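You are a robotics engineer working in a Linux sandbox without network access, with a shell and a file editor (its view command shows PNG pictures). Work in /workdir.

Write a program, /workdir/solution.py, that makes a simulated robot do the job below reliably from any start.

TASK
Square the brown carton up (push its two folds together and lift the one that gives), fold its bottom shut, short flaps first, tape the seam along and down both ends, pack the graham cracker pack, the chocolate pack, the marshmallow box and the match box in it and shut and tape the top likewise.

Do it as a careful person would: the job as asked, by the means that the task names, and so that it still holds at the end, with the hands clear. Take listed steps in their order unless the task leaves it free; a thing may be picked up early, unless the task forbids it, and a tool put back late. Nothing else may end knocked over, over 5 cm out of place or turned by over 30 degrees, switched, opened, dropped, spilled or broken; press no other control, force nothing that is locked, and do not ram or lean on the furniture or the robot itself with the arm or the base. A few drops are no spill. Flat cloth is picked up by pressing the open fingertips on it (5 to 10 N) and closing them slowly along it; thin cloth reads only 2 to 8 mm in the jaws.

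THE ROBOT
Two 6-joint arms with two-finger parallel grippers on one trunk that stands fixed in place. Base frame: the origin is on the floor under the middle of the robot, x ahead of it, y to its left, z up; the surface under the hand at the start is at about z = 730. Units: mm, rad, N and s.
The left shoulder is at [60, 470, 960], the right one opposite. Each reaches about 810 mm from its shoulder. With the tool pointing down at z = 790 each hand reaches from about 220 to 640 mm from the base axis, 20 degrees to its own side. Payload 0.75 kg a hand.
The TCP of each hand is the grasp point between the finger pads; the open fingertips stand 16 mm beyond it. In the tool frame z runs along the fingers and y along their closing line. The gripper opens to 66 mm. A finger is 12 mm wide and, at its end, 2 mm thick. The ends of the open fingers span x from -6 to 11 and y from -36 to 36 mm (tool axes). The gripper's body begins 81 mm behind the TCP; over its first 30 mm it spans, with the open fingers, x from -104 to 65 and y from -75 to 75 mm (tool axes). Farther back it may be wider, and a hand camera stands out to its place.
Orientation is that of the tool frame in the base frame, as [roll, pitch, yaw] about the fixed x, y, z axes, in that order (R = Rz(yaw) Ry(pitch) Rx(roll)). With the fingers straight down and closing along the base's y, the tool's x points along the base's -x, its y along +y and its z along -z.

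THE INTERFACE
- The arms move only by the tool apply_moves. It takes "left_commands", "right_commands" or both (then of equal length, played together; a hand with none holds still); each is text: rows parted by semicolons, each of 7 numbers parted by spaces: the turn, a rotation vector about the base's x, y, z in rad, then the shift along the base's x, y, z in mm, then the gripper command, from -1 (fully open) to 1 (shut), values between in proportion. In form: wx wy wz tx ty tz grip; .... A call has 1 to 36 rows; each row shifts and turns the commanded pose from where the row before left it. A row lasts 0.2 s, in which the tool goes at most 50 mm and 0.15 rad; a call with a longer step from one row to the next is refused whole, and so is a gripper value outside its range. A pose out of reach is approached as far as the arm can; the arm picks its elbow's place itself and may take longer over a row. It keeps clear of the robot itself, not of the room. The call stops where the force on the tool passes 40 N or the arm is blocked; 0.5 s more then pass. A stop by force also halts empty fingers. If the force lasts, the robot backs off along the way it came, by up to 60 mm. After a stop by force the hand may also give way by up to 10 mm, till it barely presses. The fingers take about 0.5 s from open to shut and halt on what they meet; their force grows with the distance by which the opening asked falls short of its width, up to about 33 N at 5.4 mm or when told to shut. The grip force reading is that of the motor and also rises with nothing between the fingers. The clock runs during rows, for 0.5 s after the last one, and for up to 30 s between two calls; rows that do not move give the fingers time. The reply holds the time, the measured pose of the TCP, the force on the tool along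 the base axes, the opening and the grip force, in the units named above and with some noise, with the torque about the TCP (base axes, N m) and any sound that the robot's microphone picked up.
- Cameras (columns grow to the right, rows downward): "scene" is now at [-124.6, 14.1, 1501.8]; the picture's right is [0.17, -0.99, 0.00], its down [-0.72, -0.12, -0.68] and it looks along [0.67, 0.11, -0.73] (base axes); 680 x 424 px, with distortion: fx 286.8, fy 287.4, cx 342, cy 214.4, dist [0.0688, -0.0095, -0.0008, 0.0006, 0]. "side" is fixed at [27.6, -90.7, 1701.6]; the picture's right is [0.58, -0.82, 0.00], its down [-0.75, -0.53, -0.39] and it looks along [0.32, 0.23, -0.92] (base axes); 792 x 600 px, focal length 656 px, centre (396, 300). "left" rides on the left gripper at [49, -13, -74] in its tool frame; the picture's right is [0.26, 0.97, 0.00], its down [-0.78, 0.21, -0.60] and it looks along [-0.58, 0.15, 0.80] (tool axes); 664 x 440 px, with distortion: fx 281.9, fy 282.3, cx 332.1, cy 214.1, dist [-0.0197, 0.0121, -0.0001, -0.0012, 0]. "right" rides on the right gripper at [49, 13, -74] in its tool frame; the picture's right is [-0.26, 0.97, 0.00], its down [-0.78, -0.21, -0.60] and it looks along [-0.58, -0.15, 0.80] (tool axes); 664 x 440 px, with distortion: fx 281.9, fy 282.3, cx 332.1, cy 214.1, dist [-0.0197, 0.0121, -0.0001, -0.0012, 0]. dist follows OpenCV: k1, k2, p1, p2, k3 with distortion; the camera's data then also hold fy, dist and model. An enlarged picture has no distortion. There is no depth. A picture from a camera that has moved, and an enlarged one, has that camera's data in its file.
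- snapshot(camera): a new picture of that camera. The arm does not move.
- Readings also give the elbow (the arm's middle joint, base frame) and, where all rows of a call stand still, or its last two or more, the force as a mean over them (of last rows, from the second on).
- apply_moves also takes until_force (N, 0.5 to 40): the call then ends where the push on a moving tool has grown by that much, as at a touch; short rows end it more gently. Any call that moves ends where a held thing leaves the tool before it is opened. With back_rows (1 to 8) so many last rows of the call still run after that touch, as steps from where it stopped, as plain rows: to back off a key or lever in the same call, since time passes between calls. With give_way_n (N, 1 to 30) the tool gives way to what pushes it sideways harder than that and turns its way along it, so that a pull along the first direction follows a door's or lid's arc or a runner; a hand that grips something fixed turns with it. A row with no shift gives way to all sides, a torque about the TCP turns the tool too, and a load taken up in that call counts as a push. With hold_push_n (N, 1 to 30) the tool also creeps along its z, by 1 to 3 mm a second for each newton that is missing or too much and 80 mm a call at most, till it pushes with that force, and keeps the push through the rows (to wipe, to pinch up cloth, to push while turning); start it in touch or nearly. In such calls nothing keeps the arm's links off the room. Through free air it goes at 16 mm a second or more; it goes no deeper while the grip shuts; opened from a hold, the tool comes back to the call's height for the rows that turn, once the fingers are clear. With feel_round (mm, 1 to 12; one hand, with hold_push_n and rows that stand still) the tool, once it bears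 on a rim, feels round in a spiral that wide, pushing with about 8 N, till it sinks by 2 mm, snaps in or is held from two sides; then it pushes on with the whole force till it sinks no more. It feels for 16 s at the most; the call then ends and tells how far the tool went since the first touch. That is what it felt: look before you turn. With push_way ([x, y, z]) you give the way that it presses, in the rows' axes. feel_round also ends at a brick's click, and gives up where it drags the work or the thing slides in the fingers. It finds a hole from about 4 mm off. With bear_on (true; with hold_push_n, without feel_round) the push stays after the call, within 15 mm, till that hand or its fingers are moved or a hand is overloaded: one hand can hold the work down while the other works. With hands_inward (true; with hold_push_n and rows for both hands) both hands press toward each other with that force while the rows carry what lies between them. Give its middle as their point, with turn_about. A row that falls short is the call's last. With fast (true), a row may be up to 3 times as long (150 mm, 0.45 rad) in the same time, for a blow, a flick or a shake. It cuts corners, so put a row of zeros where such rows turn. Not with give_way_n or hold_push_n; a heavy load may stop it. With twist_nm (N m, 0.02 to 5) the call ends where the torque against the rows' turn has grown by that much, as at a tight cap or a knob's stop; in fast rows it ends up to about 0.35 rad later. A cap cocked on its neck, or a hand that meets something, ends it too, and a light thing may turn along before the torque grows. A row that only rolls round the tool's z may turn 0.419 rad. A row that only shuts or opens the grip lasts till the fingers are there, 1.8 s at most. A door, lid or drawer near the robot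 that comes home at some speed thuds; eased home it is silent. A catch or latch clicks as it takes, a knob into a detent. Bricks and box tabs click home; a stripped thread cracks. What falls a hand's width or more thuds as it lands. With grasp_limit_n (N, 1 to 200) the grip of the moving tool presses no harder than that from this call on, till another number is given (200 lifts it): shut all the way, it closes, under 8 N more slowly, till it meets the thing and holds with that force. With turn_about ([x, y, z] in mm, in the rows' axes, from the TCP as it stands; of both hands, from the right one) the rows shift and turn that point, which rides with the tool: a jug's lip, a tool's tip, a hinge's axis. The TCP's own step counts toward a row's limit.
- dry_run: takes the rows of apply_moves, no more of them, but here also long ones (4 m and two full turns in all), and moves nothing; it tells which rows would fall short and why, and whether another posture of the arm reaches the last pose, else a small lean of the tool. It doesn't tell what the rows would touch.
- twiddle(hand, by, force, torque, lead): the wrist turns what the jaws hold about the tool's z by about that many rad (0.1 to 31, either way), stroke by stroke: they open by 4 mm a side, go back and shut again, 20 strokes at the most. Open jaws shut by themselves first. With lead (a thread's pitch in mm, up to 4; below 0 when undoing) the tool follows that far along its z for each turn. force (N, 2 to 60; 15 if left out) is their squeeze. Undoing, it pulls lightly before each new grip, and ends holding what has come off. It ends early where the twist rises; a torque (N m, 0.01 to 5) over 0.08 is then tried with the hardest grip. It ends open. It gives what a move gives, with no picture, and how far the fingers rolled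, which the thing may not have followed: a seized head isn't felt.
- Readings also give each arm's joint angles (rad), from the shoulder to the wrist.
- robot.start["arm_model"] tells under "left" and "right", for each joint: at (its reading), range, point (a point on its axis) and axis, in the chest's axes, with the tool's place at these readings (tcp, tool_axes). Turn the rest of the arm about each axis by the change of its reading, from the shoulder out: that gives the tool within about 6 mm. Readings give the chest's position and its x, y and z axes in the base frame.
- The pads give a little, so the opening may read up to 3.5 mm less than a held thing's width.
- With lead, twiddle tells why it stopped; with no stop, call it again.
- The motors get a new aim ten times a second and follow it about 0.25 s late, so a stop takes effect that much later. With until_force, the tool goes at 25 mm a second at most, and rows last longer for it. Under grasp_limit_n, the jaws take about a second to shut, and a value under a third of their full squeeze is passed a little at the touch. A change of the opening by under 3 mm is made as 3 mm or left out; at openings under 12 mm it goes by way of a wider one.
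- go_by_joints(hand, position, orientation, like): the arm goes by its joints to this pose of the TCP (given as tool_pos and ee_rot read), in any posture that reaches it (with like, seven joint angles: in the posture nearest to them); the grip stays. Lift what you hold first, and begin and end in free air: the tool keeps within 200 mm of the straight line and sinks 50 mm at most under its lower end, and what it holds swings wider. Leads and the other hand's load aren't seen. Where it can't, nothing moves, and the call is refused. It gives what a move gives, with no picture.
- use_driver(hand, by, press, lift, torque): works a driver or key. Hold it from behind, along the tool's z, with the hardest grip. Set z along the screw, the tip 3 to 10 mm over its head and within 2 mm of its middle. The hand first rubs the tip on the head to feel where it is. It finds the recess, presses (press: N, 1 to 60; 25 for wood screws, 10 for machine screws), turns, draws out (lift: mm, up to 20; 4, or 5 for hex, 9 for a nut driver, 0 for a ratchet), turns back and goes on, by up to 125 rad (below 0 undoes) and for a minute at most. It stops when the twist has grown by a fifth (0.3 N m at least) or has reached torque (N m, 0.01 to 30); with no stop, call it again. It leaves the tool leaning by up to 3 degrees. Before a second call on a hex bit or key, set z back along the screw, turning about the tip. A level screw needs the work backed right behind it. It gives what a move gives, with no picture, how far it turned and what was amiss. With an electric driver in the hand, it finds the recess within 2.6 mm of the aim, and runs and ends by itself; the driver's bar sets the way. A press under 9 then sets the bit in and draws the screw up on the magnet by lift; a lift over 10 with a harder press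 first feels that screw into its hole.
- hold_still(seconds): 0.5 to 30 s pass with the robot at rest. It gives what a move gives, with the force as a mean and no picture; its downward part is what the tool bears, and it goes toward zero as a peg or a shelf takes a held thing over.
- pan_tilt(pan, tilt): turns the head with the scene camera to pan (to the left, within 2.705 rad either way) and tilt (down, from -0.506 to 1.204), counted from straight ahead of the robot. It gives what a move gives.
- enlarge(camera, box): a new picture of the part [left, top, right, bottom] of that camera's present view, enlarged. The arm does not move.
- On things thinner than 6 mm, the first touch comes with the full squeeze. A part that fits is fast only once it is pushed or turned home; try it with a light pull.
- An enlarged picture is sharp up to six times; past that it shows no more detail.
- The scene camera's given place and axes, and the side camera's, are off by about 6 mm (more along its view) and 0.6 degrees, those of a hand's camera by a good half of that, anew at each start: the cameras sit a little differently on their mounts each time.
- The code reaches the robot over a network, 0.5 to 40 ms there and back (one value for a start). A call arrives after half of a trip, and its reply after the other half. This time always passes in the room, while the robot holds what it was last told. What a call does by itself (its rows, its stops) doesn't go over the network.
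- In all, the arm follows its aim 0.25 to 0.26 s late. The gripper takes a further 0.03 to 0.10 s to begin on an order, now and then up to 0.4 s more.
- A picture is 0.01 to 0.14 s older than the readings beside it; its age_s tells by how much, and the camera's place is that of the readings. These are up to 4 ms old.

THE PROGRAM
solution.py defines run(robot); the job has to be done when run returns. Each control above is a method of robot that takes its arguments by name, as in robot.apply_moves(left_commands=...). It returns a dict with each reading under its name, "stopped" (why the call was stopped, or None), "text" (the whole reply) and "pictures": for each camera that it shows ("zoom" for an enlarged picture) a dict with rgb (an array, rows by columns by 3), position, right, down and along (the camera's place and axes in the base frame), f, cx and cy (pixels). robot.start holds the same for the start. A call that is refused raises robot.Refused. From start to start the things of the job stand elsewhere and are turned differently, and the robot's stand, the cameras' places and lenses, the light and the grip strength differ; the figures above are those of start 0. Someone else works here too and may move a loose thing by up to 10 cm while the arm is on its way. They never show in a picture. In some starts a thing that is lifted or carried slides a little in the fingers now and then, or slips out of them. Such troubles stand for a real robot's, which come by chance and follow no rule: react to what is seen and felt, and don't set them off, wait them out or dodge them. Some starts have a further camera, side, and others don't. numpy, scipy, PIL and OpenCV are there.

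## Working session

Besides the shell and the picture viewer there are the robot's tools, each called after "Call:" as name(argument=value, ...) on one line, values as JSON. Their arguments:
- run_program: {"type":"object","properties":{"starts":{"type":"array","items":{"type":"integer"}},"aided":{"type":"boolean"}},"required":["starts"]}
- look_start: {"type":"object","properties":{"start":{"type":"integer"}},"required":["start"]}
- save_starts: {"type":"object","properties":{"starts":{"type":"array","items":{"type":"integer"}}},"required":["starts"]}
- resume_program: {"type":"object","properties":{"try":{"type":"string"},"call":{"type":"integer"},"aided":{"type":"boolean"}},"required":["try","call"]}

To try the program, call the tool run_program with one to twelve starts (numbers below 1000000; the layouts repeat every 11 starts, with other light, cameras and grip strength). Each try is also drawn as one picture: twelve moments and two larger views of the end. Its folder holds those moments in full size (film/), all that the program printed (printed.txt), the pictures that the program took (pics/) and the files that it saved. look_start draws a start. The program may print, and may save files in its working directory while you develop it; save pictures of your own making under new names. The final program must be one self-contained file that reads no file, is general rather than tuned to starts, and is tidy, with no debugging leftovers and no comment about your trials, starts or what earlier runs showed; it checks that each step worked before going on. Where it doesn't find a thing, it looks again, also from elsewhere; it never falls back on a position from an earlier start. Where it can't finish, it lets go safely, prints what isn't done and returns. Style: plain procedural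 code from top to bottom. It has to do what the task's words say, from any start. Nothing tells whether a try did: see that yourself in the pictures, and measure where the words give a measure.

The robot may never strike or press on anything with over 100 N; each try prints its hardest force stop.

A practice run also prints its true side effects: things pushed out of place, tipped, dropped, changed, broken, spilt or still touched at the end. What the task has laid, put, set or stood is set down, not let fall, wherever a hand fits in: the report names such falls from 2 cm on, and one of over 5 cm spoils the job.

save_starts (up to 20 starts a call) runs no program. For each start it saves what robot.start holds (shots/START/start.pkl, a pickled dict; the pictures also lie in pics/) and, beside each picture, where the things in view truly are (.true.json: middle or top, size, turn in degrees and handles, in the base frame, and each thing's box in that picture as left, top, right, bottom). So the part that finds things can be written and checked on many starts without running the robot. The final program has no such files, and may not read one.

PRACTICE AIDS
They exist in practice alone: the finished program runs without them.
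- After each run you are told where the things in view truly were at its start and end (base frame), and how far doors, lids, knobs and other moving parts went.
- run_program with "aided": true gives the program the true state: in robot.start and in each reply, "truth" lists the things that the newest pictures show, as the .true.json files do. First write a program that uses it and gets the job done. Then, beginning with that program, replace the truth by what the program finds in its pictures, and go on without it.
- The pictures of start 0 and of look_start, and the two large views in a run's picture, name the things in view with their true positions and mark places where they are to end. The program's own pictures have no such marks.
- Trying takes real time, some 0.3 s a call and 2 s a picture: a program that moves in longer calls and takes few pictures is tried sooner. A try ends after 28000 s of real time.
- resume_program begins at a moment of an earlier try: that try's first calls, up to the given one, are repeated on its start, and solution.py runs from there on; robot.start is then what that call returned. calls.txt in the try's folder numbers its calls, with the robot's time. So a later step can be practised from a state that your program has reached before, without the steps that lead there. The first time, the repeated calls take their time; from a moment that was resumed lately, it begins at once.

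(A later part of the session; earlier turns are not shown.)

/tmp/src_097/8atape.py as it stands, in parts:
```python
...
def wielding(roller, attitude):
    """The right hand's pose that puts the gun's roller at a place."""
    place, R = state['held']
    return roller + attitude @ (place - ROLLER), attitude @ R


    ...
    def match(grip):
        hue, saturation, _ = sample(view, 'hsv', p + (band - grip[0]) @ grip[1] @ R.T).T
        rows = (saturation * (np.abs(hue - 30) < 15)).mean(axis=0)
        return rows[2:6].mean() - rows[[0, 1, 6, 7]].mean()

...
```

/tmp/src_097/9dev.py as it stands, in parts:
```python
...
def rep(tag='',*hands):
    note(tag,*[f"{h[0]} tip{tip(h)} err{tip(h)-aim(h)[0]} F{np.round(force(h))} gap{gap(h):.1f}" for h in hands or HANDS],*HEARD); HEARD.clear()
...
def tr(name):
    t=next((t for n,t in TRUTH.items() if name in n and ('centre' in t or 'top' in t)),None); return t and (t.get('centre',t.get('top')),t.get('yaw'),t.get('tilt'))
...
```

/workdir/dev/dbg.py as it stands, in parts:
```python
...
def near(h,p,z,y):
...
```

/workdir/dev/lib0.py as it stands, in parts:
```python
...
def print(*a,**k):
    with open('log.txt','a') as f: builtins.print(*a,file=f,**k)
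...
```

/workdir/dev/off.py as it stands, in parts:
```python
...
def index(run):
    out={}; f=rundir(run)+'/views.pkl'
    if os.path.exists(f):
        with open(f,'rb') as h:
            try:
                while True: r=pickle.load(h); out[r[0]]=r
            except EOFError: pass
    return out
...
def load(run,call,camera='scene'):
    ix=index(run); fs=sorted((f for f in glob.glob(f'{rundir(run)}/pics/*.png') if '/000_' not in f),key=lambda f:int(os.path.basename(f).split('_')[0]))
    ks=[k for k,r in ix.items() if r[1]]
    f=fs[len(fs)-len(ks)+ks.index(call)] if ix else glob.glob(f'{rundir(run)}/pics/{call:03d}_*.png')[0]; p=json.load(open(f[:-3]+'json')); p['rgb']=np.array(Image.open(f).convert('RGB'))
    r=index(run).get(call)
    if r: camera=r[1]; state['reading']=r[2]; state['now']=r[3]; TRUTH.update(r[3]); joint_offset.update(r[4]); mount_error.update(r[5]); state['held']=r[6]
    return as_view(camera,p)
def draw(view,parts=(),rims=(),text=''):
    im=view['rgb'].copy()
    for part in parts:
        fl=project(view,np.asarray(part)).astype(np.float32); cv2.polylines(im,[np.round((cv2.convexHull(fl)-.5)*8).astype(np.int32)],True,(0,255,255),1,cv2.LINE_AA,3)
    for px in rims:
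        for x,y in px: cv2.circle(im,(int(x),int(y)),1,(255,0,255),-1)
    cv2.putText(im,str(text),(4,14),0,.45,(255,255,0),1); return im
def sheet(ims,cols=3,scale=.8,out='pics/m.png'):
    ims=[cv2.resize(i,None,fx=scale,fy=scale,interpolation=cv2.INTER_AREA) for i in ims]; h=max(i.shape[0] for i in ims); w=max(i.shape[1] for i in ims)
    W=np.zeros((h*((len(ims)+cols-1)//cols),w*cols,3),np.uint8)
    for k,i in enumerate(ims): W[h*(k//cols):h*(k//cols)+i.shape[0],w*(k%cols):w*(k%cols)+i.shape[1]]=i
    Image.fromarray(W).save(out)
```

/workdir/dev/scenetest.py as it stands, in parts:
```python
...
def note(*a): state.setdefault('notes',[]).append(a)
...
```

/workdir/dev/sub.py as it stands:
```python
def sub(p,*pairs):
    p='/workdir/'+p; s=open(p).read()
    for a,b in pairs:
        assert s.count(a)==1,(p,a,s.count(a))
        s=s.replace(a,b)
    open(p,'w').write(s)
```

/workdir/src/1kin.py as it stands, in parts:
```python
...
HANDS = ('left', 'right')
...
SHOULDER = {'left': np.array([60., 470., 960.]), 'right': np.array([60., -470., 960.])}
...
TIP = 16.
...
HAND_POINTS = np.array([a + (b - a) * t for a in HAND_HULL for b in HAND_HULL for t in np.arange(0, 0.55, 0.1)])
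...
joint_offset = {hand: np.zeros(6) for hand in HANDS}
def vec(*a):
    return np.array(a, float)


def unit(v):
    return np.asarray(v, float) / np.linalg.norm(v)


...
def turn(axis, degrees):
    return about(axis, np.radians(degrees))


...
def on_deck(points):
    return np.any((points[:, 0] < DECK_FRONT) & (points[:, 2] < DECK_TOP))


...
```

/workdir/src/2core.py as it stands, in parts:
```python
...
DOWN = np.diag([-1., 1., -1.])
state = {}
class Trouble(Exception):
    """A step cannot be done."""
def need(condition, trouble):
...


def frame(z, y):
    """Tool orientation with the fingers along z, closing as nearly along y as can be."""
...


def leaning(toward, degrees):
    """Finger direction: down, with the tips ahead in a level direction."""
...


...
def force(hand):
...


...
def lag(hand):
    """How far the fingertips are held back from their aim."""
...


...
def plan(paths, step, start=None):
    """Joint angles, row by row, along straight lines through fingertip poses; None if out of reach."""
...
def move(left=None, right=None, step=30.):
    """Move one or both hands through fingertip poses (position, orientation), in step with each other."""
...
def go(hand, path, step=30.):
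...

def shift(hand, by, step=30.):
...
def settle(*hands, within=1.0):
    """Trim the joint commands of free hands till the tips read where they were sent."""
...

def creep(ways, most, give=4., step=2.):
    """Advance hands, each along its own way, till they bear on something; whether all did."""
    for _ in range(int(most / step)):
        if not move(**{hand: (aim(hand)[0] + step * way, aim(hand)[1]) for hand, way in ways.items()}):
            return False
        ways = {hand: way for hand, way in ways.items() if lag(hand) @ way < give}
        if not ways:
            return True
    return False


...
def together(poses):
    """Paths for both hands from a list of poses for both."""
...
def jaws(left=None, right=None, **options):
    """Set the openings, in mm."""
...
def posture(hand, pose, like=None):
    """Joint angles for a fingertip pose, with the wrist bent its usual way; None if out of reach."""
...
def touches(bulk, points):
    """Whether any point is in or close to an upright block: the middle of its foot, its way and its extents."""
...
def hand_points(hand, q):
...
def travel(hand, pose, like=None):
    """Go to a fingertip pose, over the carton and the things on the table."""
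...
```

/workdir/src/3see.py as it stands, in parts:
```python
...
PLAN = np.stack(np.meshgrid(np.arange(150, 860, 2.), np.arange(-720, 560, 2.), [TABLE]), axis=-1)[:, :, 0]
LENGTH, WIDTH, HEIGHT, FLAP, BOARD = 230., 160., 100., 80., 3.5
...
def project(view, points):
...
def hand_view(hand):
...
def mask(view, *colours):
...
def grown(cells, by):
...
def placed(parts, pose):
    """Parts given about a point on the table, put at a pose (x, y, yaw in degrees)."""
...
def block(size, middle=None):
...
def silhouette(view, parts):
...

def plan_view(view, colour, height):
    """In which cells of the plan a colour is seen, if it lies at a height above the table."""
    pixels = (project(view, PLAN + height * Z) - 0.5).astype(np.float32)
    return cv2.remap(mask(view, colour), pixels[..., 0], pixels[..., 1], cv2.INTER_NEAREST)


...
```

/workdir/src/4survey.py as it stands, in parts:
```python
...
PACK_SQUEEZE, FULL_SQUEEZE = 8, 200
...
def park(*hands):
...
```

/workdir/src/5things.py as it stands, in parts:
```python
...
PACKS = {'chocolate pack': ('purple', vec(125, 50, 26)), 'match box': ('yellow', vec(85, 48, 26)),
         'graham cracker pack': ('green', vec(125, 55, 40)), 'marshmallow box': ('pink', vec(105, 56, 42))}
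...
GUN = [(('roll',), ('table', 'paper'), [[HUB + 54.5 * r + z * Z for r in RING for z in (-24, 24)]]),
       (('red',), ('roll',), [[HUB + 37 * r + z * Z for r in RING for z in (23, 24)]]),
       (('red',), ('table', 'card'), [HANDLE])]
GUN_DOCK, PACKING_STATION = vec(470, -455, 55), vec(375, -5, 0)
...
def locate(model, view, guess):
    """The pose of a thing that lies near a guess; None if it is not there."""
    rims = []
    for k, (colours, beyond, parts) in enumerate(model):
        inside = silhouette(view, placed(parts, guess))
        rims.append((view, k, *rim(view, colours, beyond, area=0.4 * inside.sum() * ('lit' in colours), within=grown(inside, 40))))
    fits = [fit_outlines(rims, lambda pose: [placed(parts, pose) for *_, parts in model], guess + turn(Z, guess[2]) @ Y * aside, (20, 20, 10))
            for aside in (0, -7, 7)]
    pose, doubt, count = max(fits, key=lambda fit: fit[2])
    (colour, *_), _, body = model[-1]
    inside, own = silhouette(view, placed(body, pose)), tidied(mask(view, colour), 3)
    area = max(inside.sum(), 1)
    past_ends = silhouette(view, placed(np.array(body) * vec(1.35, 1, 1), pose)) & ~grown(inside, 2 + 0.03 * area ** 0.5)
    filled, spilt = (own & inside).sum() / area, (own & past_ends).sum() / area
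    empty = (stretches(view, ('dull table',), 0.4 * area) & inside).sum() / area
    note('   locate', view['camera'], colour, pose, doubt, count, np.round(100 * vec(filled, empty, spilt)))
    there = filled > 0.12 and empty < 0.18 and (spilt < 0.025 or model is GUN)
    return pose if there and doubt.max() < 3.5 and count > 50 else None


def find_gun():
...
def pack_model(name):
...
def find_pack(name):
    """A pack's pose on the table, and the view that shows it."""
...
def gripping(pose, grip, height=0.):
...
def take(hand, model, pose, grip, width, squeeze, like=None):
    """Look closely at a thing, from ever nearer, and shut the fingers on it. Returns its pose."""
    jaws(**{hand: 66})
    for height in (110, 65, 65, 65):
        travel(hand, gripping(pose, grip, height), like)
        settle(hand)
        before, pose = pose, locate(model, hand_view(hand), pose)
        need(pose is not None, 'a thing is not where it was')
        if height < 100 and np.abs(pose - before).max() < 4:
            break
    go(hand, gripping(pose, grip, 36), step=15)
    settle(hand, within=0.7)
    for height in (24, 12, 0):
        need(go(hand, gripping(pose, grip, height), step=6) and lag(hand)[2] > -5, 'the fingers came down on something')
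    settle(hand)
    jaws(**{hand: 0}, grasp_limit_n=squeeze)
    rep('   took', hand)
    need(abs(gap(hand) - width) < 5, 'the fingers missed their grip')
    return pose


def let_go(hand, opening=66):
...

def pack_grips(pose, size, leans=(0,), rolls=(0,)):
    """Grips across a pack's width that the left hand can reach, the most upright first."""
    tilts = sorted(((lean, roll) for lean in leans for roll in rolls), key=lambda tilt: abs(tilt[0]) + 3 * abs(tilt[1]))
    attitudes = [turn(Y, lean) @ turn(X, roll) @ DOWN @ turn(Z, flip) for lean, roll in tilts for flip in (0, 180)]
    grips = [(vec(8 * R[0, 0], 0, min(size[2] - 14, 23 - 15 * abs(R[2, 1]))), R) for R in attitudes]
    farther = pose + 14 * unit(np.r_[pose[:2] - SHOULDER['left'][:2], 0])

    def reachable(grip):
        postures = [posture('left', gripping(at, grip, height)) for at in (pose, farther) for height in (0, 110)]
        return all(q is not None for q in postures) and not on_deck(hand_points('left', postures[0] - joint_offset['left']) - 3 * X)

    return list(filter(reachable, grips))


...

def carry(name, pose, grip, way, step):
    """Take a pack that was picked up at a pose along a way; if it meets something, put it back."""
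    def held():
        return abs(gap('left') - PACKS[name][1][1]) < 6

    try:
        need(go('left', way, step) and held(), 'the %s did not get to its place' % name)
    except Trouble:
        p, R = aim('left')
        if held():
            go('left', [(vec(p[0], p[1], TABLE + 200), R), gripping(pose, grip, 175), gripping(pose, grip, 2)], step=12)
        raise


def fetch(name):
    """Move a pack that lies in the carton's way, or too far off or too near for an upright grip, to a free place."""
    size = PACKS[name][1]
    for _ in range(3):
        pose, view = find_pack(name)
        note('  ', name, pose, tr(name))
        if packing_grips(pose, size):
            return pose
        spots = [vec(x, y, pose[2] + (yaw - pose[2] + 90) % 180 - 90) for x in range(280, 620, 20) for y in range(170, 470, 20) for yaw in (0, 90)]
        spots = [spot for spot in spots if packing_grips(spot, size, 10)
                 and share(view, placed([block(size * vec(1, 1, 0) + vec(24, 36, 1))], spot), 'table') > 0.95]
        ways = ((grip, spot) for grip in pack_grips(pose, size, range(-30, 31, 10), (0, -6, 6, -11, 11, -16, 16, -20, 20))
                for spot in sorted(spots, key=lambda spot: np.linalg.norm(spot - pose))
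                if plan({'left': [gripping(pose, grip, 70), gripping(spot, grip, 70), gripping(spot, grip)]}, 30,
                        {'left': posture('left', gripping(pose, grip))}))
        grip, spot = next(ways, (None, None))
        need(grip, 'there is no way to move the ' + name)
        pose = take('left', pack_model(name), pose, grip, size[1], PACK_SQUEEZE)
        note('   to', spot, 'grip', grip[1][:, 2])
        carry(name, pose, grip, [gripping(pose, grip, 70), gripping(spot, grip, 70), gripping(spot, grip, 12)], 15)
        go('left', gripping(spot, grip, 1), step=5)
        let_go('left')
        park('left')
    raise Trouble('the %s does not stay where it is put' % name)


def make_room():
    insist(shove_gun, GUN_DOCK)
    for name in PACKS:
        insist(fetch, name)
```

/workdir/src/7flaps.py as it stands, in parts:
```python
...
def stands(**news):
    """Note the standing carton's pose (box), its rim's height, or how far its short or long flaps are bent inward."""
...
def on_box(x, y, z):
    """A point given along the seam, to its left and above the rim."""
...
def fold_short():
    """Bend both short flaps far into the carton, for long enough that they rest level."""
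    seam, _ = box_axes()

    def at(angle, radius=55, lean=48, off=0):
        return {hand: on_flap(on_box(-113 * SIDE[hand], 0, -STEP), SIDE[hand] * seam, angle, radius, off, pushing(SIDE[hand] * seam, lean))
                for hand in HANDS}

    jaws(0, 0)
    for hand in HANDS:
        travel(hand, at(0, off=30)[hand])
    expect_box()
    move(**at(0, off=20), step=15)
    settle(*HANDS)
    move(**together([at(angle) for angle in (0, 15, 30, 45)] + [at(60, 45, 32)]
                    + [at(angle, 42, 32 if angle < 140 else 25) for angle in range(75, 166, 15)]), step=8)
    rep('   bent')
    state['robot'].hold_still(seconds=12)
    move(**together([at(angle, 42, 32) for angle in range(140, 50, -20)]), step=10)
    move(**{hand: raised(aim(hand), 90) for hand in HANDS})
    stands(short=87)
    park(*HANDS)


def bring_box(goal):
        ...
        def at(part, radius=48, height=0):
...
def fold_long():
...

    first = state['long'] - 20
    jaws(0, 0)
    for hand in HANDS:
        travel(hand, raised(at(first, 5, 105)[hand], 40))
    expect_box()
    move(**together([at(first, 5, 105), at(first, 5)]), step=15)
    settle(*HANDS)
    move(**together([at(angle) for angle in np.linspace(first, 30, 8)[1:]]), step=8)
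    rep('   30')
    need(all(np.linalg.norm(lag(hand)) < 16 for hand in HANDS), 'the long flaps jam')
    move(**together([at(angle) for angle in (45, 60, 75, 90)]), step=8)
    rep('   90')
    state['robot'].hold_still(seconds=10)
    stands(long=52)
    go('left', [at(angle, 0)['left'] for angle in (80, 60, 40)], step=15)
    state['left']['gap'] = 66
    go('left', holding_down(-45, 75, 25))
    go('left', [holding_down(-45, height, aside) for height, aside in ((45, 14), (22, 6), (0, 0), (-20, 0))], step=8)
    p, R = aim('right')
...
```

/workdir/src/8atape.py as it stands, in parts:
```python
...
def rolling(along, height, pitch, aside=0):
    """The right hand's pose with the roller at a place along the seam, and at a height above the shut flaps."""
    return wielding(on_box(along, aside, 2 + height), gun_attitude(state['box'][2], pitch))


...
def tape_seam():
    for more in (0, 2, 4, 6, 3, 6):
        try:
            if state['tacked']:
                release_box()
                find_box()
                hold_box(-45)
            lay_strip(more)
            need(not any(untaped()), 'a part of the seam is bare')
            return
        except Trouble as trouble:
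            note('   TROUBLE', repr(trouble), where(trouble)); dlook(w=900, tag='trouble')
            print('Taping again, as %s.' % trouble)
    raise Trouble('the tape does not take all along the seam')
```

```bash
cd /workdir; cat > dev/tapestat.py <<'E'
import re,sys,glob,numpy as np
for pre in sys.argv[1:]:
  for d in sorted(glob.glob(f'/workdir/runs/{pre}*')):
    L=open(d+'/log.txt').read().replace('\n  7','  7').split('\n'); row=None; box=None
    for l in L:
        m=re.search(r'box scene \[([^\]]*)\].*true \[([^\]]*)\]',l)
        if m:
            e=np.array(m[1].split(),float); t=np.array(m[2].split(),float); a=np.radians(e[2]); box=(-np.sin(a)*(e[0]-t[0])+np.cos(a)*(e[1]-t[1]),np.cos(a)*(e[0]-t[0])+np.sin(a)*(e[1]-t[1]),e)
        if l.startswith('   gun') and 'tape' in step: row=[d[-11:].replace('start',''),'up' if '(' in step else 'dn']
        if l.startswith('=='): step=l.split()[1]
        if row is None: continue
        n=l.count('rip')
        m=re.match(r'\s+(up|top|down|press) ?(-?\d*) read (\S+) (\S+) (\S+) p\S+ true (None|(\S+) (\S+) (\S+) p(\S+)) tq (\S+) gap (\S+)',l)
        if m and m[6]!='None': row.append('%s y%+.0f z%s/%s q%s R%d%s|'%(m[1][0],float(m[8])+box[0],m[5],m[9],m[11],n,'S'*('snap' in l)))
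        elif m: row.append('%s%s%s'%(m[1][0],m[2],'r'*n))
        if l.startswith('   swung'): row.append('s'+l.split()[1])
        if 'TROUBLE' in l or l.startswith('=='): print(*row,'BARE' if 'bare' in l else l[:60] if 'TROU' in l else ''); row=None
E
python3 dev/tapestat.py 097 098
```

```text
097_13 dn s0.2 p6 u y+2 z-10/-14 q-1.05 R2| s-3.0 d5r t y-1 z16/11 q-0.16 R3| t y-2 z13/11 q-0.66 R8| p1r d y-1 z-48/-65 q0.82 R1| 
097_13 up s-0.5 p3r u y-3 z-9/-11 q-0.84 R2S| s-1.8 d2r t y+2 z13/12 q-0.14 R3| t y-1 z12/12 q-0.53 R8| p3r d y+3 z-46/-59 q0.99 R0| BARE
097_13 up s0.5 p4rr u y+2 z-9/-8 q-0.86 R2S| s-2.0 d0r t y+0 z11/11 q-0.03 R3| t y+1 z10/11 q-0.48 R8| p5r d y+5 z-38/-53 q1.15 R3S| 
097_14 dn s-0.5 p6 u y-12 z-9/-9 q-0.86 R2| s-2.2 d2r t y+0 z13/11 q-0.21 R3| t y+0 z5/11 q-0.57 R8| p9r d y+2 z-31/-61 q1.12 R1| 
097_14 up s-1.5 p7r u y-14 z-12/-11 q-0.98 R2S| s-3.8 d2r t y-2 z13/11 q-0.12 R3| t y+2 z10/11 q-0.48 R8| p8r d y+7 z-32/-58 q1.08 R2S| 
097_15 dn s-1.0 p1r u y-9 z-8/-5 q-0.72 R1| s-1.5 d-1r t y+2 z9/12 q-0.10 R3| t y+1 z9/11 q-0.44 R7| p4r d y+1 z-42/-53 q0.94 R1| 
097_15 up s-0.2 p3r u y-4 z-8/-6 q-0.91 R2| s-1.2 d-1r t y+4 z10/12 q-0.14 R3| t y+4 z10/12 q-0.57 R8| p6r d y+6 z-40/-51 q1.17 R1| 
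097_16 dn s-3.5 p2r u y-8 z-10/-8 q-0.81 R1| s-6.0 d-1r t y-8 z11/12 q-0.17 R2| t y-9 z9/12 q-0.75 R8| p4r d y+5 z-39/-52 q0.75 R2| 
097_17 dn s0.2 p2r u y-4 z-10/-8 q-0.91 R2| s-1.8 d-1r t y-2 z11/11 q-0.20 R3| t y+1 z7/11 q-0.87 R8| p4r d y+4 z-40/-56 q0.78 R1| 
097_18 dn s0.8 p2r u y-7 z-10/-8 q-0.89 R2| s-0.2 d-1 t y-3 z9/12 q-0.11 R4| t y-4 z5/11 q-0.82 R8| p0r d y+0 z-48/-51 q0.56 R0| BARE
097_18 dn s0.5 p2r u y-5 z-11/-9 q-0.82 R2| s-1.2 d-3r t y-9 z10/11 q-0.16 R3| t y-1 z3/10 q-0.78 R7| p4r d y-0 z-38/-53 q0.91 R1| 
097_18 up s1.2 p3r u y-1 z-9/-6 q-0.81 R2| s-1.0 d-1r t y-4 z8/11 q0.01 R3| t y-1 z8/11 q-0.37 R8| p5r d y+2 z-40/-54 q1.11 R2| 
097_20 dn s-0.8 p2r u y-8 z-8/-6 q-0.87 R1| s-2.0 d-1r t y-2 z10/11 q-0.13 R3| t y-3 z8/11 q-0.83 R8| p3r d y+5 z-44/-64 q0.97 R1| 
097_21 dn s-4.0 p2 u y-6 z-10/-16 q-0.67 R1| s-5.5 d5r t y+1 z17/11 q-0.23 R2| t y+6 z11/11 q-0.80 R7| p3r d y+11 z-45/-66 q0.81 R1| 
097_21 up s-1.8 p3r u y+5 z-9/-10 q-0.78 R2S| s-5.5 d8r t y+1 z18/11 q-0.14 R3| t y+4 z17/11 q-0.47 R8| p5r d y+10 z-44/-66 q1.11 R2S| 
098_17 dn s-0.2 p3r u y-4 z-5/-2 q-0.81 R1| s-2.0 d-1r t y+1 z9/11 q-0.18 R3| t y+2 z7/11 q-0.77 R8| p5r d y+7 z-39/-55 q0.95 R1| 
098_17 up s-0.5 p3r u y-1 z-6/-3 q-0.85 R2| s-2.2 d-1r t y+2 z9/11 q-0.08 R3| t y+4 z9/11 q-0.53 R8| p6r d y+11 z-38/-54 q1.03 R1| 
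098_19 dn s0.0 p3 u y-2 z-9/-9 q-0.97 R2| s-1.0 d-1r t y-0 z11/11 q-0.22 R3| t y+6 z7/11 q-0.52 R8| p4r d y+7 z-39/-50 q0.80 R1| 
098_19 up s0.5 p2r u y-4 z-9/-9 q-0.87 R2S| s-0.2 d2r t y+0 z11/12 q-0.06 R3| t y+3 z10/11 q-0.34 R8| p5r d y+9 z-39/-49 q1.15 R1| 
098_20 dn s-1.8 p2r u y-10 z-7/-7 q-0.92 R1| s-2.8 d2r t y-4 z12/11 q-0.13 R3| t y-6 z11/12 q-0.75 R8| p2r d y-0 z-46/-60 q0.95 R2| 
098_20 up s-0.8 p3r u y-6 z-10/-8 q-0.96 R2| s-2.8 d-1r t y-5 z10/12 q-0.15 R3| t y-4 z11/11 q-0.54 R8| p4r d y+1 z-41/-54 q0.85 R2S| 
098_22 dn s1.5 p2 u y-3 z-6/-6 q-0.82 R2| s0.5 d-1r t y-1 z11/12 q-0.17 R3| t y-1 z6/11 q-0.83 R8| p4r d y+2 z-43/-57 q0.92 R1| 
098_22 up s-2.8 p3r u y+1 z-7/-6 q-0.82 R2| s-4.5 d2r t y-3 z11/11 q-0.04 R3| t y-1 z10/11 q-0.39 R8| p5r d y+7 z-40/-51 q0.93 R1| 
098_23 dn s1.0 p5 u y+3 z-9/-7 q-0.84 R2| s-1.8 d-1r t y-4 z10/12 q-0.07 R3| t y-2 z7/12 q-0.53 R8| p6r d y-0 z-36/-52 q0.82 R1| 
098_23 up s1.0 p3r u y+2 z-9/-8 q-0.82 R2| s-0.8 d-1r t y-2 z10/11 q-0.09 R3| t y-1 z8/11 q-0.56 R8| p7r d y+4 z-35/-50 q1.17 R1| 
098_25 dn s-1.2 p1r u y-10 z-8/-5 q-0.80 R2| s-1.8 d-1r t y+2 z9/11 q-0.22 R3| t y-1 z9/12 q-0.66 R8| p5r d y+6 z-39/-50 q0.95 R1| 
098_25 up s-0.8 p2r u y-4 z-12/-11 q-0.89 R2S| s-1.8 d-1r t y+2 z9/12 q-0.08 R3| t y-3 z5/6 q0.33 R8| p4r d y+2 z-42/-51 q1.00 R1| 
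098_26 dn s-2.0 p2r u y-4 z-7/-5 q-0.79 R2| s-3.5 d-1r t y+1 z10/11 q-0.13 R3| t y+7 z9/12 q-0.63 R8| p6r d y+9 z-34/-52 q0.88 R1| 
098_26 up s-1.2 p4r u y-4 z-10/-9 q-0.92 R2S| s-2.5 d2r t y-0 z11/12 q-0.07 R3| t y+2 z12/11 q-0.37 R8| p5r d y+6 z-40/-52 q1.05 R1| 
098_27 dn s-3.8 p6 u y-13 z-9/-13 q-0.97 R2| s-5.8 d8r t y-8 z18/13 q-0.13 R3| t y-11 z15/12 q-0.69 R0S| p3r d y+3 z-45/-68 q1.11 R1| BARE
098_27 dn s-3.2 p3 u y-5 z-9/-9 q-0.69 R1| s-6.5 d-0r t y-7 z13/12 q-0.15 R3| t y-9 z8/11 q-0.71 R8| p6r d y-0 z-36/-59 q1.03 R1| 
098_27 up s-3.0 p4 u y-2 z-9/-10 q-0.78 R2| s-6.0 d2r t y-8 z14/12 q-0.14 R3| t y-9 z12/13 q-0.67 R8| p5r d y+6 z-42/-62 q0.97 R2S| 
098_29 dn s0.0 p4r u y-2 z-10/-8 q-0.84 R2| s-2.0 d-1r t y-3 z10/12 q-0.12 R3| t y-6 z4/11 q-0.70 R8| p5r d y-0 z-40/-58 q0.78 R1| 
098_29 up s1.0 p4r u y+3 z-9/-6 q-0.85 R2| s-1.5 d-1r t y-2 z9/12 q-0.05 R3| t y-7 z3/4 q0.22 R8| p8r d y+2 z-33/-47 q1.15 R2| 
098_32 dn s0.2 p2r u y-9 z-8/-6 q-0.83 R1| s-0.8 d-1r t y-0 z9/11 q-0.13 R3| t y+1 z8/11 q-0.78 R8| p4r d y+4 z-40/-51 q0.85 R1| 
098_32 up s-0.5 p3r u y-4 z-6/-3 q-0.84 R2| s-2.0 d-1r t y+3 z8/11 q-0.05 R3| t y+1 z9/11 q-0.34 R8| p5r d y+9 z-39/-49 q0.90 R1| 
```

```bash
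cd /workdir; sed -n '128,140p' runs/097_start14/log.txt | cut -c1-200; echo; sed -n '12,24p' runs/097_start20/log.txt | cut -c1-200; grep -h "STOP" runs/09[3-8]_*/log.txt | cut -c1-110 | sed 's/row [0-9]*//' | sort | uniq -c
```

```text
   box scene [367.4  -6.4  -0. ] [0.5 0.4 0.2] [272, 272] 428 0 true [374.  -2.] 1 
   locate left green [311.6 294.1  81.3] [0.3 0.5 0.4] 146 [37. 13.]
   locate left green [311.8 294.9  81.2] [0.3 0.3 0.4] 125 [43. 18.]
   took l tip[309.7 287.1 751.4] err[-0.9  0.2 -1.6] F[ 1. -1.  3.] gap53.4
   pose [311.8 294.9  81.2] ([318.0, 297.0, 750.0], -98.0, 0) 90 -1.0
   STOP stopped in row 6 (left hand): the held thing left the tool; the commanded pose is now the measured one [[-0.63, 0.06, 2.19, 0.01, 0.89, -2.06]]
   TROUBLE Trouble('the graham cracker pack did not get to its place') need:115 < carry:861 < stow:1612
   T trouble C[373, 80, 782] yaw1 tilt90 ftf=-53 fbf=90 lw=90 lbf=90 rbf=90 bbf=90
   locate scene green [310.5 287.7  78.7] [0.5 0.5 0.7] 199 [77.  3.]
   graham cracker pack [310.5 287.7  78.7] ([317.0, 292.0, 750.0], -101.0, 0)
   box scene [367.3  -6.4   0. ] [0.5 0.4 0.2] [271, 271] 440 0 true [374.  -2.] 1 
   locate left green [311.2 289.   78.8] [0.3 0.3 0.4] 164 [39. 10.]
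   locate left green [311.5 289.6  78.5] [0.4 0.3 0.6] 84 [43. 18.]

   chocolate pack [373.7 244.8  91.9] ([377.0, 244.0, 743.0], -89.0, 0)
   locate scene yellow [538.4  76.7  76.6] [0.8 0.7 1.4] 232 [85.  1.]
   match box [538.4  76.7  76.6] ([540.0, 73.0, 743.0], 76.0, 0)
   locate left yellow [539.2  76.4  75.4] [0.4 0.3 0.6] 222 [92.  1.]
   locate left yellow [539.1  76.7  75.9] [0.3 0.2 0.5] 168 [92.  1.]
   took l tip[540.2  84.5 741. ] err[-0.8  0.1 -1. ] F[ 9. -7. -0.] gap49.7
   to [460. 230.  90.] grip [ 0.  -0.2 -1. ]
   STOP stopped in row 8 (left hand): the held thing left the tool; the commanded pose is now the measured one [[-0.68, 0.84, 1.05, 0.1, 1.09, 1.04]]
   TROUBLE Trouble('the match box did not get to its place') need:115 < carry:861 < fetch:888
   T trouble C[338, 14, 732] yaw-93 tilt0 lw=2
   locate scene yellow [540.7  79.4  77.4] [0.9 0.7 1.6] 238 [85.  1.]
   match box [540.7  79.4  77.4] ([544.0, 76.0, 743.0], 76.0, 0)
   locate left yellow [542.3  78.6  76.5] [0.3 0.3 0.6] 185 [94.  0.]
      7    STOP ["left hand out of reach, approached as far as the arm can:  (row 1: the arm would meet the robot
      2    STOP ["left hand out of reach, approached as far as the arm can:  (row 2: the arm would meet the robot
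      1    STOP ["right hand out of reach, approached as far as the arm can:  (row 12: the arm can't take that p
      1    STOP ["right hand out of reach, approached as far as the arm can:  (row 15: the arm can't take that p
      9    STOP ["right hand out of reach, approached as far as the arm can:  (row 17: the arm can't take that p
      1    STOP ["right hand out of reach, approached as far as the arm can:  (row 18: the arm can't take that p
      1    STOP ["right hand out of reach, approached as far as the arm can:  (row 19: the arm can't take that p
      2    STOP ["right hand out of reach, approached as far as the arm can:  (row 1: the arm would meet the robo
      7    STOP ["right hand out of reach, approached as far as the arm can:  (row 25: the arm can't take that p
      1    STOP ["right hand out of reach, approached as far as the arm can:  (row 28: the arm would meet the ro
      1    STOP ["right hand out of reach, approached as far as the arm can:  (row 9: the arm would meet the robo
      1    STOP stopped in  (left hand): the arm was blocked (hand on something outside); the commanded pose is n
      6    STOP stopped in  (left hand): the held thing left the tool; the commanded pose is now the measured one
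      1    STOP stopped in  (right hand): the force on the tool passed its limit at 42 N (the readings are from a
      1    STOP stopped in  (right hand): the force on the tool passed its limit at 48 N (the readings are from a
```

```bash
cd /workdir; python3 -W ignore dev/packset.py; time python3 -W ignore dev/packtest.py | cut -c1-220
```

```text
423 {'chocolate pack': 61, 'match box': 77, 'graham cracker pack': 70, 'marshmallow box': 46, 'gun': 169}
chocolate pack ok 183 / 183 mean [ 0.5  0.5 -0.1] sd [2.8 4.3 0.7] max [6.2 8.9 1.6] false 0
match box ok 231 / 231 mean [0.  0.3 0.2] sd [3.5 4.6 0.8] max [8.6 8.9 2.1] false 0
graham cracker pack ok 195 / 210 mean [-0.5  0.4  0.1] sd [2.6 3.7 1. ] max [6.1 9.1 3.1] false 2
marshmallow box ok 138 / 138 mean [ 0.5 -1.6 -0.1] sd [3.9 3.3 0.7] max [6.9 9.5 1.7] false 0
gun ok 507 / 507 mean [2.1 1.6 0.2] sd [7.1 3.4 0.7] max [18.4 11.2  2.4] false 5
chocolate pack [[28.0, 39.0, 62.0, 72.0, 77.0], [0.0, 0.0, 0.0, 1.0, 2.0], [0.0, 0.0, 0.0, 0.0, 0.0]]
match box [[31.0, 52.2, 87.0, 94.0, 96.0], [0.0, 0.0, 0.0, 1.0, 2.0], [0.0, 0.0, 0.0, 0.0, 0.0]]
graham cracker pack [[19.0, 24.9, 37.0, 56.300000000000004, 70.0], [0.0, 0.0, 1.0, 6.0, 34.0], [0.0, 0.0, 0.0, 0.0, 1.0]]
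marshmallow box [[80.0, 86.5, 93.0, 97.0, 98.0], [0.0, 0.0, 0.0, 1.0, 2.0], [0.0, 0.0, 0.0, 0.0, 0.0]]
gun [[62.0, 74.8, 82.0, 87.0, 92.0], [0.0, 0.0, 1.0, 1.0, 15.0], [0.0, 0.0, 0.0, 0.0, 5.0]]
091_start8 528 graham 134 [[1.0, -1.0, -0.0], [1.0, -2.0, 0.0], [1.0, -1.0, -0.0]] [([2.0, -46.0, 0.0], [43.0, 5.0, 2.0])] [0.3 0.4 0.4] 129 [41.  1.  0.]
097_start15 65 gun 77 [[7.0, -1.0, 1.0], [7.0, -1.0, 1.0], [7.0, -1.0, 1.0]] [([72.0, -4.0, 0.0], [71.0, 0.0, 38.0])] [0.4 0.3 0.2] 301 [88.  1.  0.]
097_start17 534 graham 133 [[-1.0, -1.0, 2.0], [-1.0, -1.0, 2.0], [-1.0, -1.0, 2.0]] [([3.0, -42.0, 2.0], [27.0, 6.0, 1.0])] [0.3 0.4 0.4] 178 [25.  3.  0.]
098_start16 129 graham 85 [None, None, None] [] [ 2.5 19.9 10. ] 3 [52.  0.  0.]
098_start16 145 graham 83 [None, None, None] [] [ 7.  19.8  9.3] 5 [47.  0.  0.]
098_start16 161 graham 84 [None, None, None] [] [ 6.  19.7  9.3] 8 [52.  0.  0.]
098_start19 668 graham 133 [None, None, None] [] [0.5 1.6 1. ] 76 [25. 23.  0.]
098_start19 856 gun 80 [[1.0, 2.0, -1.0], [1.0, 2.0, -1.0], [1.0, 2.0, -1.0]] [([-42.0, -59.0, -1.0], [76.0, 13.0, 0.0])] [0.3 0.2 0.1] 319 [86.  1.  0.]
098_start20 281 gun 80 [[-2.0, 2.0, 1.0], [-2.0, 2.0, 1.0], [-2.0, 2.0, 1.0]] [([17.0, 24.0, -0.0], [64.0, 1.0, 24.0])] [0.3 0.2 0.1] 358 [79.  1.  0.]
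098_start22 567 graham 130 [None, None, None] [] [0.6 0.9 0.7] 41 [23. 34.  1.]
098_start22 790 gun 79 [[11.0, -3.0, 0.0], [11.0, -3.0, 0.0], [11.0, -3.0, 0.0]] [([-34.0, -57.0, -1.0], [80.0, 7.0, 0.0]), ([-34.0, -57.0, -1.0], [80.0, 7.0, 0.0])] [0.3 0.4 0.1] 306 [85.  0.  0.]
real	3m24.469s
user	6m33.367s
sys	0m2.184s
```

```bash
cd /workdir; cat > /tmp/v.py <<'E'
exec(open('/workdir/dev/off.py').read())
ims=[]
for run,k in (('098_start19',668),('098_start22',567),('098_start16',129)):
    v=load(run,k); t=next(x for n,x in state['now'].items() if 'graham' in n); pose=vec(*t['centre'][:2],t['yaw'])
    im=draw(v,placed([block(PACKS['graham cracker pack'][1])],pose),text=run)
    m=np.zeros_like(im); m[mask(v,'dull table')>0]=(90,90,90); m[mask(v,'green')>0]=(0,200,0); m[mask(v,'shade')>0]=(120,60,0)
    ims+=[im,m]
    ins=silhouette(v,placed([block(PACKS['graham cracker pack'][1])],pose))>0; d=mask(v,'dull table')>0
    print(v['level'],np.percentile(v['hsv'][ins&d],(10,50,90),axis=0).round(2).tolist(),np.percentile(v['hsv'][~ins&d],(10,50,90,98),axis=0).round(2).tolist())
sheet(ims,2,.7)
E
python3 -W ignore /tmp/v.py
```

```text
0.5544493 [[71.12, 0.13, 0.45], [92.13, 0.21, 0.57], [96.31, 0.29, 0.7]] [[81.9, 0.19, 0.36], [91.38, 0.21, 0.55], [93.87, 0.22, 0.6], [95.24, 0.25, 0.61]]
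0.59098357 [[73.24, 0.11, 0.45], [96.93, 0.19, 0.64], [100.06, 0.28, 0.75]] [[76.81, 0.19, 0.35], [91.06, 0.21, 0.58], [94.34, 0.23, 0.67], [98.39, 0.28, 0.68]]
0.34069628 [[66.14, 0.21, 0.33], [90.79, 0.26, 0.39], [104.27, 0.3, 0.44]] [[71.0, 0.18, 0.16], [89.18, 0.21, 0.25], [100.15, 0.24, 0.43], [112.11, 0.28, 0.45]]
```

View /workdir/pics/m.png

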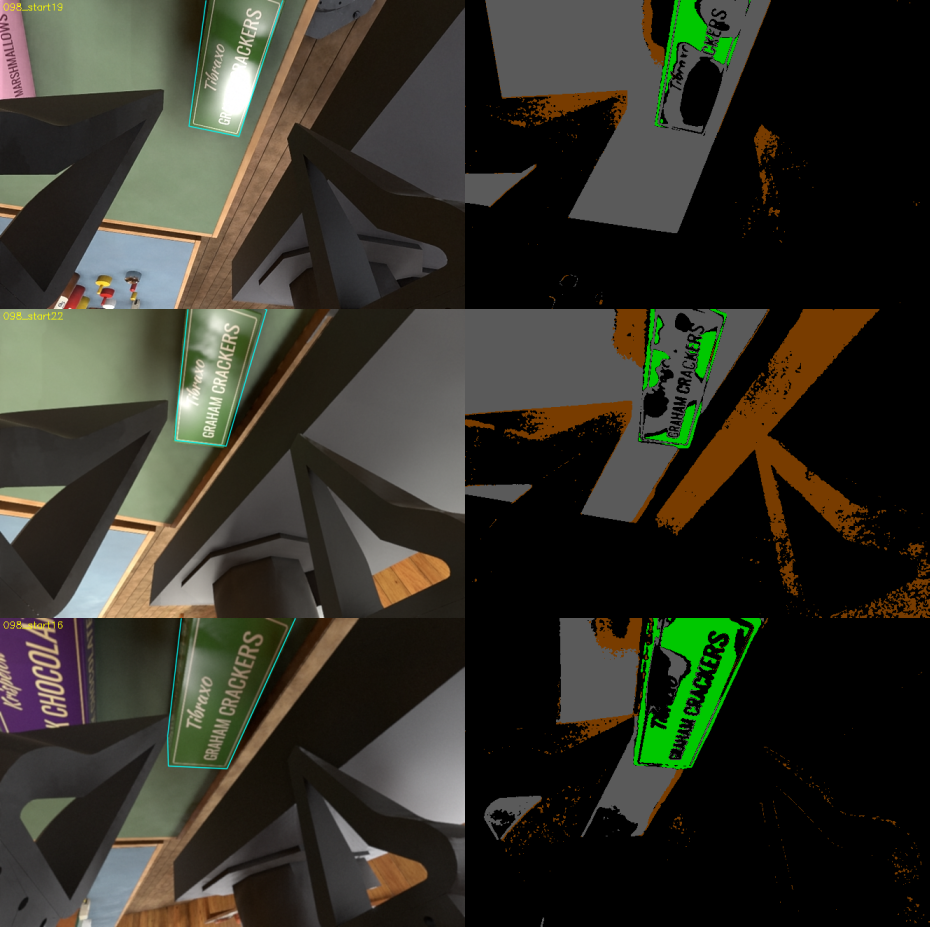

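```bash
cd /workdir; cat dev/sub.py; cp -r src /tmp/src_098; python3 - <<'E'
import sys; sys.path.insert(0,'dev')
from sub import sub
sub('src/2core.py',
('''def creep(ways, most, give=4., step=2.):
    """Advance hands, each along its own way, till they bear on something; whether all did."""
''','''def creep(ways, most, give=4., step=2., push=np.inf):
    """Advance hands, each along its own way, till they give or push that much; whether all did."""
    free = {hand: force(hand) for hand in ways}
'''),
("if lag(hand) @ way < give}","if lag(hand) @ way < give and (free[hand] - force(hand)) @ way < push}"))
sub('src/3see.py',
('''def plan_view(view, colour, height):
    """In which cells of the plan a colour is seen, if it lies at a height above the table."""
    pixels = (project(view, PLAN + height * Z) - 0.5).astype(np.float32)
    return cv2.remap(mask(view, colour), pixels[..., 0], pixels[..., 1], cv2.INTER_NEAREST)
''','''def mask_at(view, cells, grid):
    """A picture's mask at a grid of points; 0 where they are out of view."""
    pixels = (project(view, grid) - 0.5).astype(np.float32)
    return cv2.remap(cells, pixels[..., 0], pixels[..., 1], cv2.INTER_NEAREST)


def plan_view(view, colour, height):
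    """In which cells of the plan a colour is seen, if it lies at a height above the table."""
    return mask_at(view, mask(view, colour), PLAN + height * Z)
'''))
s=open('src/5things.py').read()
a=s.index('def pack_grips'); b=s.index('def carry(')
s=s[:a]+'''def in_reach(*poses):
    """Whether the left hand gets to these poses, and keeps off the robot's deck."""
    postures = (posture('left', pose) for pose in poses)
    return all(q is not None and not on_deck(hand_points('left', q - joint_offset['left']) - 3 * X) for q in postures)


def pack_grips(pose, size, leans=(0,), rolls=(0,), bulk=None):
    """Grips across a pack's width that the left hand can reach, clear of a bulk, the most upright first."""
    tilts = sorted(((lean, roll) for lean in leans for roll in rolls), key=lambda tilt: abs(tilt[0]) + 3 * abs(tilt[1]))
    attitudes = [turn(Y, lean) @ turn(X, roll) @ DOWN @ turn(Z, flip) for lean, roll in tilts for flip in (0, 180)]
    grips = [(vec(8 * R[0, 0], 0, min(size[2] - 14, 23 - 15 * abs(R[2, 1]))), R) for R in attitudes]
    farther = pose + 14 * unit(np.r_[pose[:2] - SHOULDER['left'][:2], 0])

    def usable(grip):
        p, R = gripping(pose, grip)
        return (in_reach(*(gripping(at, grip, height) for at in (farther, pose) for height in (0, 110)))
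                and not (bulk and touches(bulk, p + (HAND_POINTS - TIP * Z) @ R.T)))

    return list(filter(usable, grips))


def fetching_grips(pose, size):
    return pack_grips(pose, size, range(-30, 31, 10), (0, -6, 6), state.get('bulk'))


def packing_grips(pose, size, margin=0):
    """Upright grips on a pack that keep the hand off the carton, as it stands open for packing."""
    return pack_grips(pose, size, bulk=(placed(0 * Z, PACKING_STATION), X, vec(LENGTH / 2 + 5, WIDTH / 2 + 58, HEIGHT + FLAP) + margin))


def best_spots(view, pose, size, spots, most):
    """Spots for a pack, near and free ones first, where other things take up at most that share of the room it needs."""
    free = cv2.medianBlur(mask(view, 'table'), 9) | grown(silhouette(view, placed([block(size)], pose)), 5)
    room = np.stack(np.meshgrid(*[np.linspace(-0.5, 0.5, 20)] * 2, [0]), axis=-1)[:, :, 0] * (size + vec(30, 36, 0))
    taken = [(spot, 1 - mask_at(view, free, placed(room, spot)).mean()) for spot in spots]
    return [spot for spot, part in sorted(taken, key=lambda item: np.linalg.norm(item[0] - pose) + 4000 * item[1]) if part <= most]


def slide(name, pose, view):
    """Press the shut fingertips on a pack that the jaws cannot get round, and draw it to where they can."""
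    size = PACKS[name][1]
    spots = [pose + far * turn(Z, heading) @ X for far in (30, 50, 80, 120) for heading in range(0, 360, 30)]
    shifts = (spot - pose for spot in best_spots(view, pose, size, spots, 1) if fetching_grips(0.3 * pose + 0.7 * spot, size))
    ways = ((placed(size[2] * Z, pose) - 3 * unit(by), by, frame(leaning(-unit(by), lean), flip * by))
            for by in shifts for lean in (35, 25, 45, 15) for flip in (1, -1))
    top, by, R = next(((top, by, R) for top, by, R in ways
                       if in_reach(*((top + part * by + height * Z, R) for part in (0, 1) for height in (-12, 50)))), (None,) * 3)
    need(top is not None, 'there is no way to move the ' + name)
    note('   slide', by, R[:, 2])
    jaws(left=0)
    travel('left', (top + 50 * Z, R))
    go('left', (top + 10 * Z, R))
    settle('left')
    if creep({'left': -Z}, 24, give=8, step=1.5, push=8):
        rep('   on it', 'left')
        shift('left', by, step=6)
    shift('left', 55 * Z)


'''+s[b:]
a=s.index('def fetch('); b=s.index('def make_room')
s=s[:a]+'''def relay(name, pose, view):
    """Lift a pack to a free spot where it can be taken for packing."""
    size = PACKS[name][1]
    spots = [vec(x, y, pose[2] + (yaw - pose[2] + 90) % 180 - 90) for x in range(280, 620, 20) for y in range(170, 470, 20) for yaw in (0, 90)]
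    spots = [spot for spot in best_spots(view, pose, size, spots, 0.04) if packing_grips(spot, size, 10)]
    ways = ((grip, spot) for grip in fetching_grips(pose, size) for spot in spots
            if plan({'left': [gripping(pose, grip, 70), gripping(spot, grip, 70), gripping(spot, grip)]}, 30,
                    {'left': posture('left', gripping(pose, grip))}))
    grip, spot = next(ways, (None, None))
    need(grip, 'there is no free spot for the ' + name)
    pose = take('left', pack_model(name), pose, grip, size[1], PACK_SQUEEZE)
    note('   to', spot, 'grip', grip[1][:, 2])
    carry(name, pose, grip, [gripping(pose, grip, 70), gripping(spot, grip, 70), gripping(spot, grip, 12)], 15)
    go('left', gripping(spot, grip, 1), step=5)
    let_go('left')


def fetch(name):
    """A pack's pose, once it lies where it can be taken for packing: not in the carton's way, too far off or too near."""
    size = PACKS[name][1]
    for _ in range(6):
        pose, view = find_pack(name)
        note('  ', name, pose, tr(name))
        if packing_grips(pose, size):
            return pose
        if fetching_grips(pose, size):
            relay(name, pose, view)
        else:
            slide(name, pose, view)
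        park('left')
    raise Trouble('the %s does not stay where it is put' % name)


'''+s[b:]
open('src/5things.py','w').write(s)
sub('src/5things.py',
('''    there = filled > 0.12 and empty < 0.18 and (spilt < 0.025 or model is GUN)
    return pose if there and doubt.max() < 3.5 and count > 50 else None
''','''    there = filled > 0.12 and empty < 0.18 and (spilt < 0.025 or model is GUN)
    outlined = doubt.max() < 3.5 and count > 50
    return pose if there and (outlined or model is not GUN and view['camera'] in HANDS and filled > 0.4) else None
'''),
('''    for height in (110, 65, 65, 65):
        travel(hand, gripping(pose, grip, height), like)
        settle(hand)
        before, pose = pose, locate(model, hand_view(hand), pose)
        need(pose is not None, 'a thing is not where it was')
        if height < 100 and np.abs(pose - before).max() < 4:
            break
''','''    for height in (110, 65, 80, 65):
        travel(hand, gripping(pose, grip, height), like)
        settle(hand)
        seen = locate(model, hand_view(hand), pose)
        if seen is not None:
            before, pose = pose, seen
            if height < 100 and np.abs(pose - before).max() < 4:
                break
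    need(seen is not None, 'a thing is not where it was')
'''))
sub('src/7flaps.py',
('''    def at(angle, radius=55, lean=48, off=0):
        return {hand''','''    def at(angle, off=0):
        # The hands lean far, which keeps their bodies out from between the long flaps.
        radius, lean = np.clip(85 - angle / 1.5, 42, 55), np.clip(167 - angle, 25, 48)
        return {hand'''),
('''    move(**together([at(angle) for angle in (0, 15, 30, 45)] + [at(60, 45, 32)]
                    + [at(angle, 42, 32 if angle < 140 else 25) for angle in range(75, 166, 15)]), step=8)
    rep('   bent')
    state['robot'].hold_still(seconds=12)
    move(**together([at(angle, 42, 32) for angle in range(140, 50, -20)]), step=10)
''','''    bent = move(**together([at(angle) for angle in range(0, 166, 15)]), step=8) and all(lag(hand)[2] > -20 for hand in HANDS)
    rep('   bent')
    state['robot'].hold_still(seconds=12)
    move(**together([at(angle) for angle in range(140, 50, -20)]), step=10)
'''),
('''    stands(short=87)
    park(*HANDS)
''','''    stands(short=87)
    park(*HANDS)
    need(bent, 'a short flap did not go down')
'''),
('''    move(**together([at(angle) for angle in np.linspace(first, 30, 8)[1:]]), step=8)
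    rep('   30')
    need(all(np.linalg.norm(lag(hand)) < 16 for hand in HANDS), 'the long flaps jam')
''','''    for angle in np.linspace(first, 30, 7)[1:]:
        move(**at(angle), step=8)
        if any(np.linalg.norm(lag(hand)) > 18 for hand in HANDS):
            rep('   jam')
            move(**at(first, 5), step=8)
            raise Trouble('the long flaps jam')
    rep('   30')
'''))
sub('src/8atape.py',
("return wielding(on_box(along, aside, 2 + height), gun_attitude","return wielding(on_box(along, aside + state['track'], 2 + height), gun_attitude"),
('''    for more in (0, 2, 4, 6, 3, 6):
''','''    for more, state['track'] in ((0, 0), (2, 0), (3, 7), (3, -7), (6, 0), (5, 0)):
'''))
E
grep -h "^   30" runs/09[78]*/log.txt | python3 -c "
import sys,re,numpy as np
print(np.array([[np.linalg.norm(np.array(e.split(),float)) for e in re.findall(r'err\[([^\]]*)\]',l)] for l in sys.stdin]).round().max(1))"
```

```text
def sub(p,*pairs):
    p='/workdir/'+p; s=open(p).read()
    for a,b in pairs:
        assert s.count(a)==1,(p,a,s.count(a))
        s=s.replace(a,b)
    open(p,'w').write(s)
[11.  7. 10.  5. 12.  6. 12. 13. 11.  6. 13. 12.  5. 13.  5. 38. 25.  8.
  4. 13.  6. 13.  7. 12.  5. 13.  4. 59. 12.  6. 12.  4. 13.  6. 13.  6.]
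```

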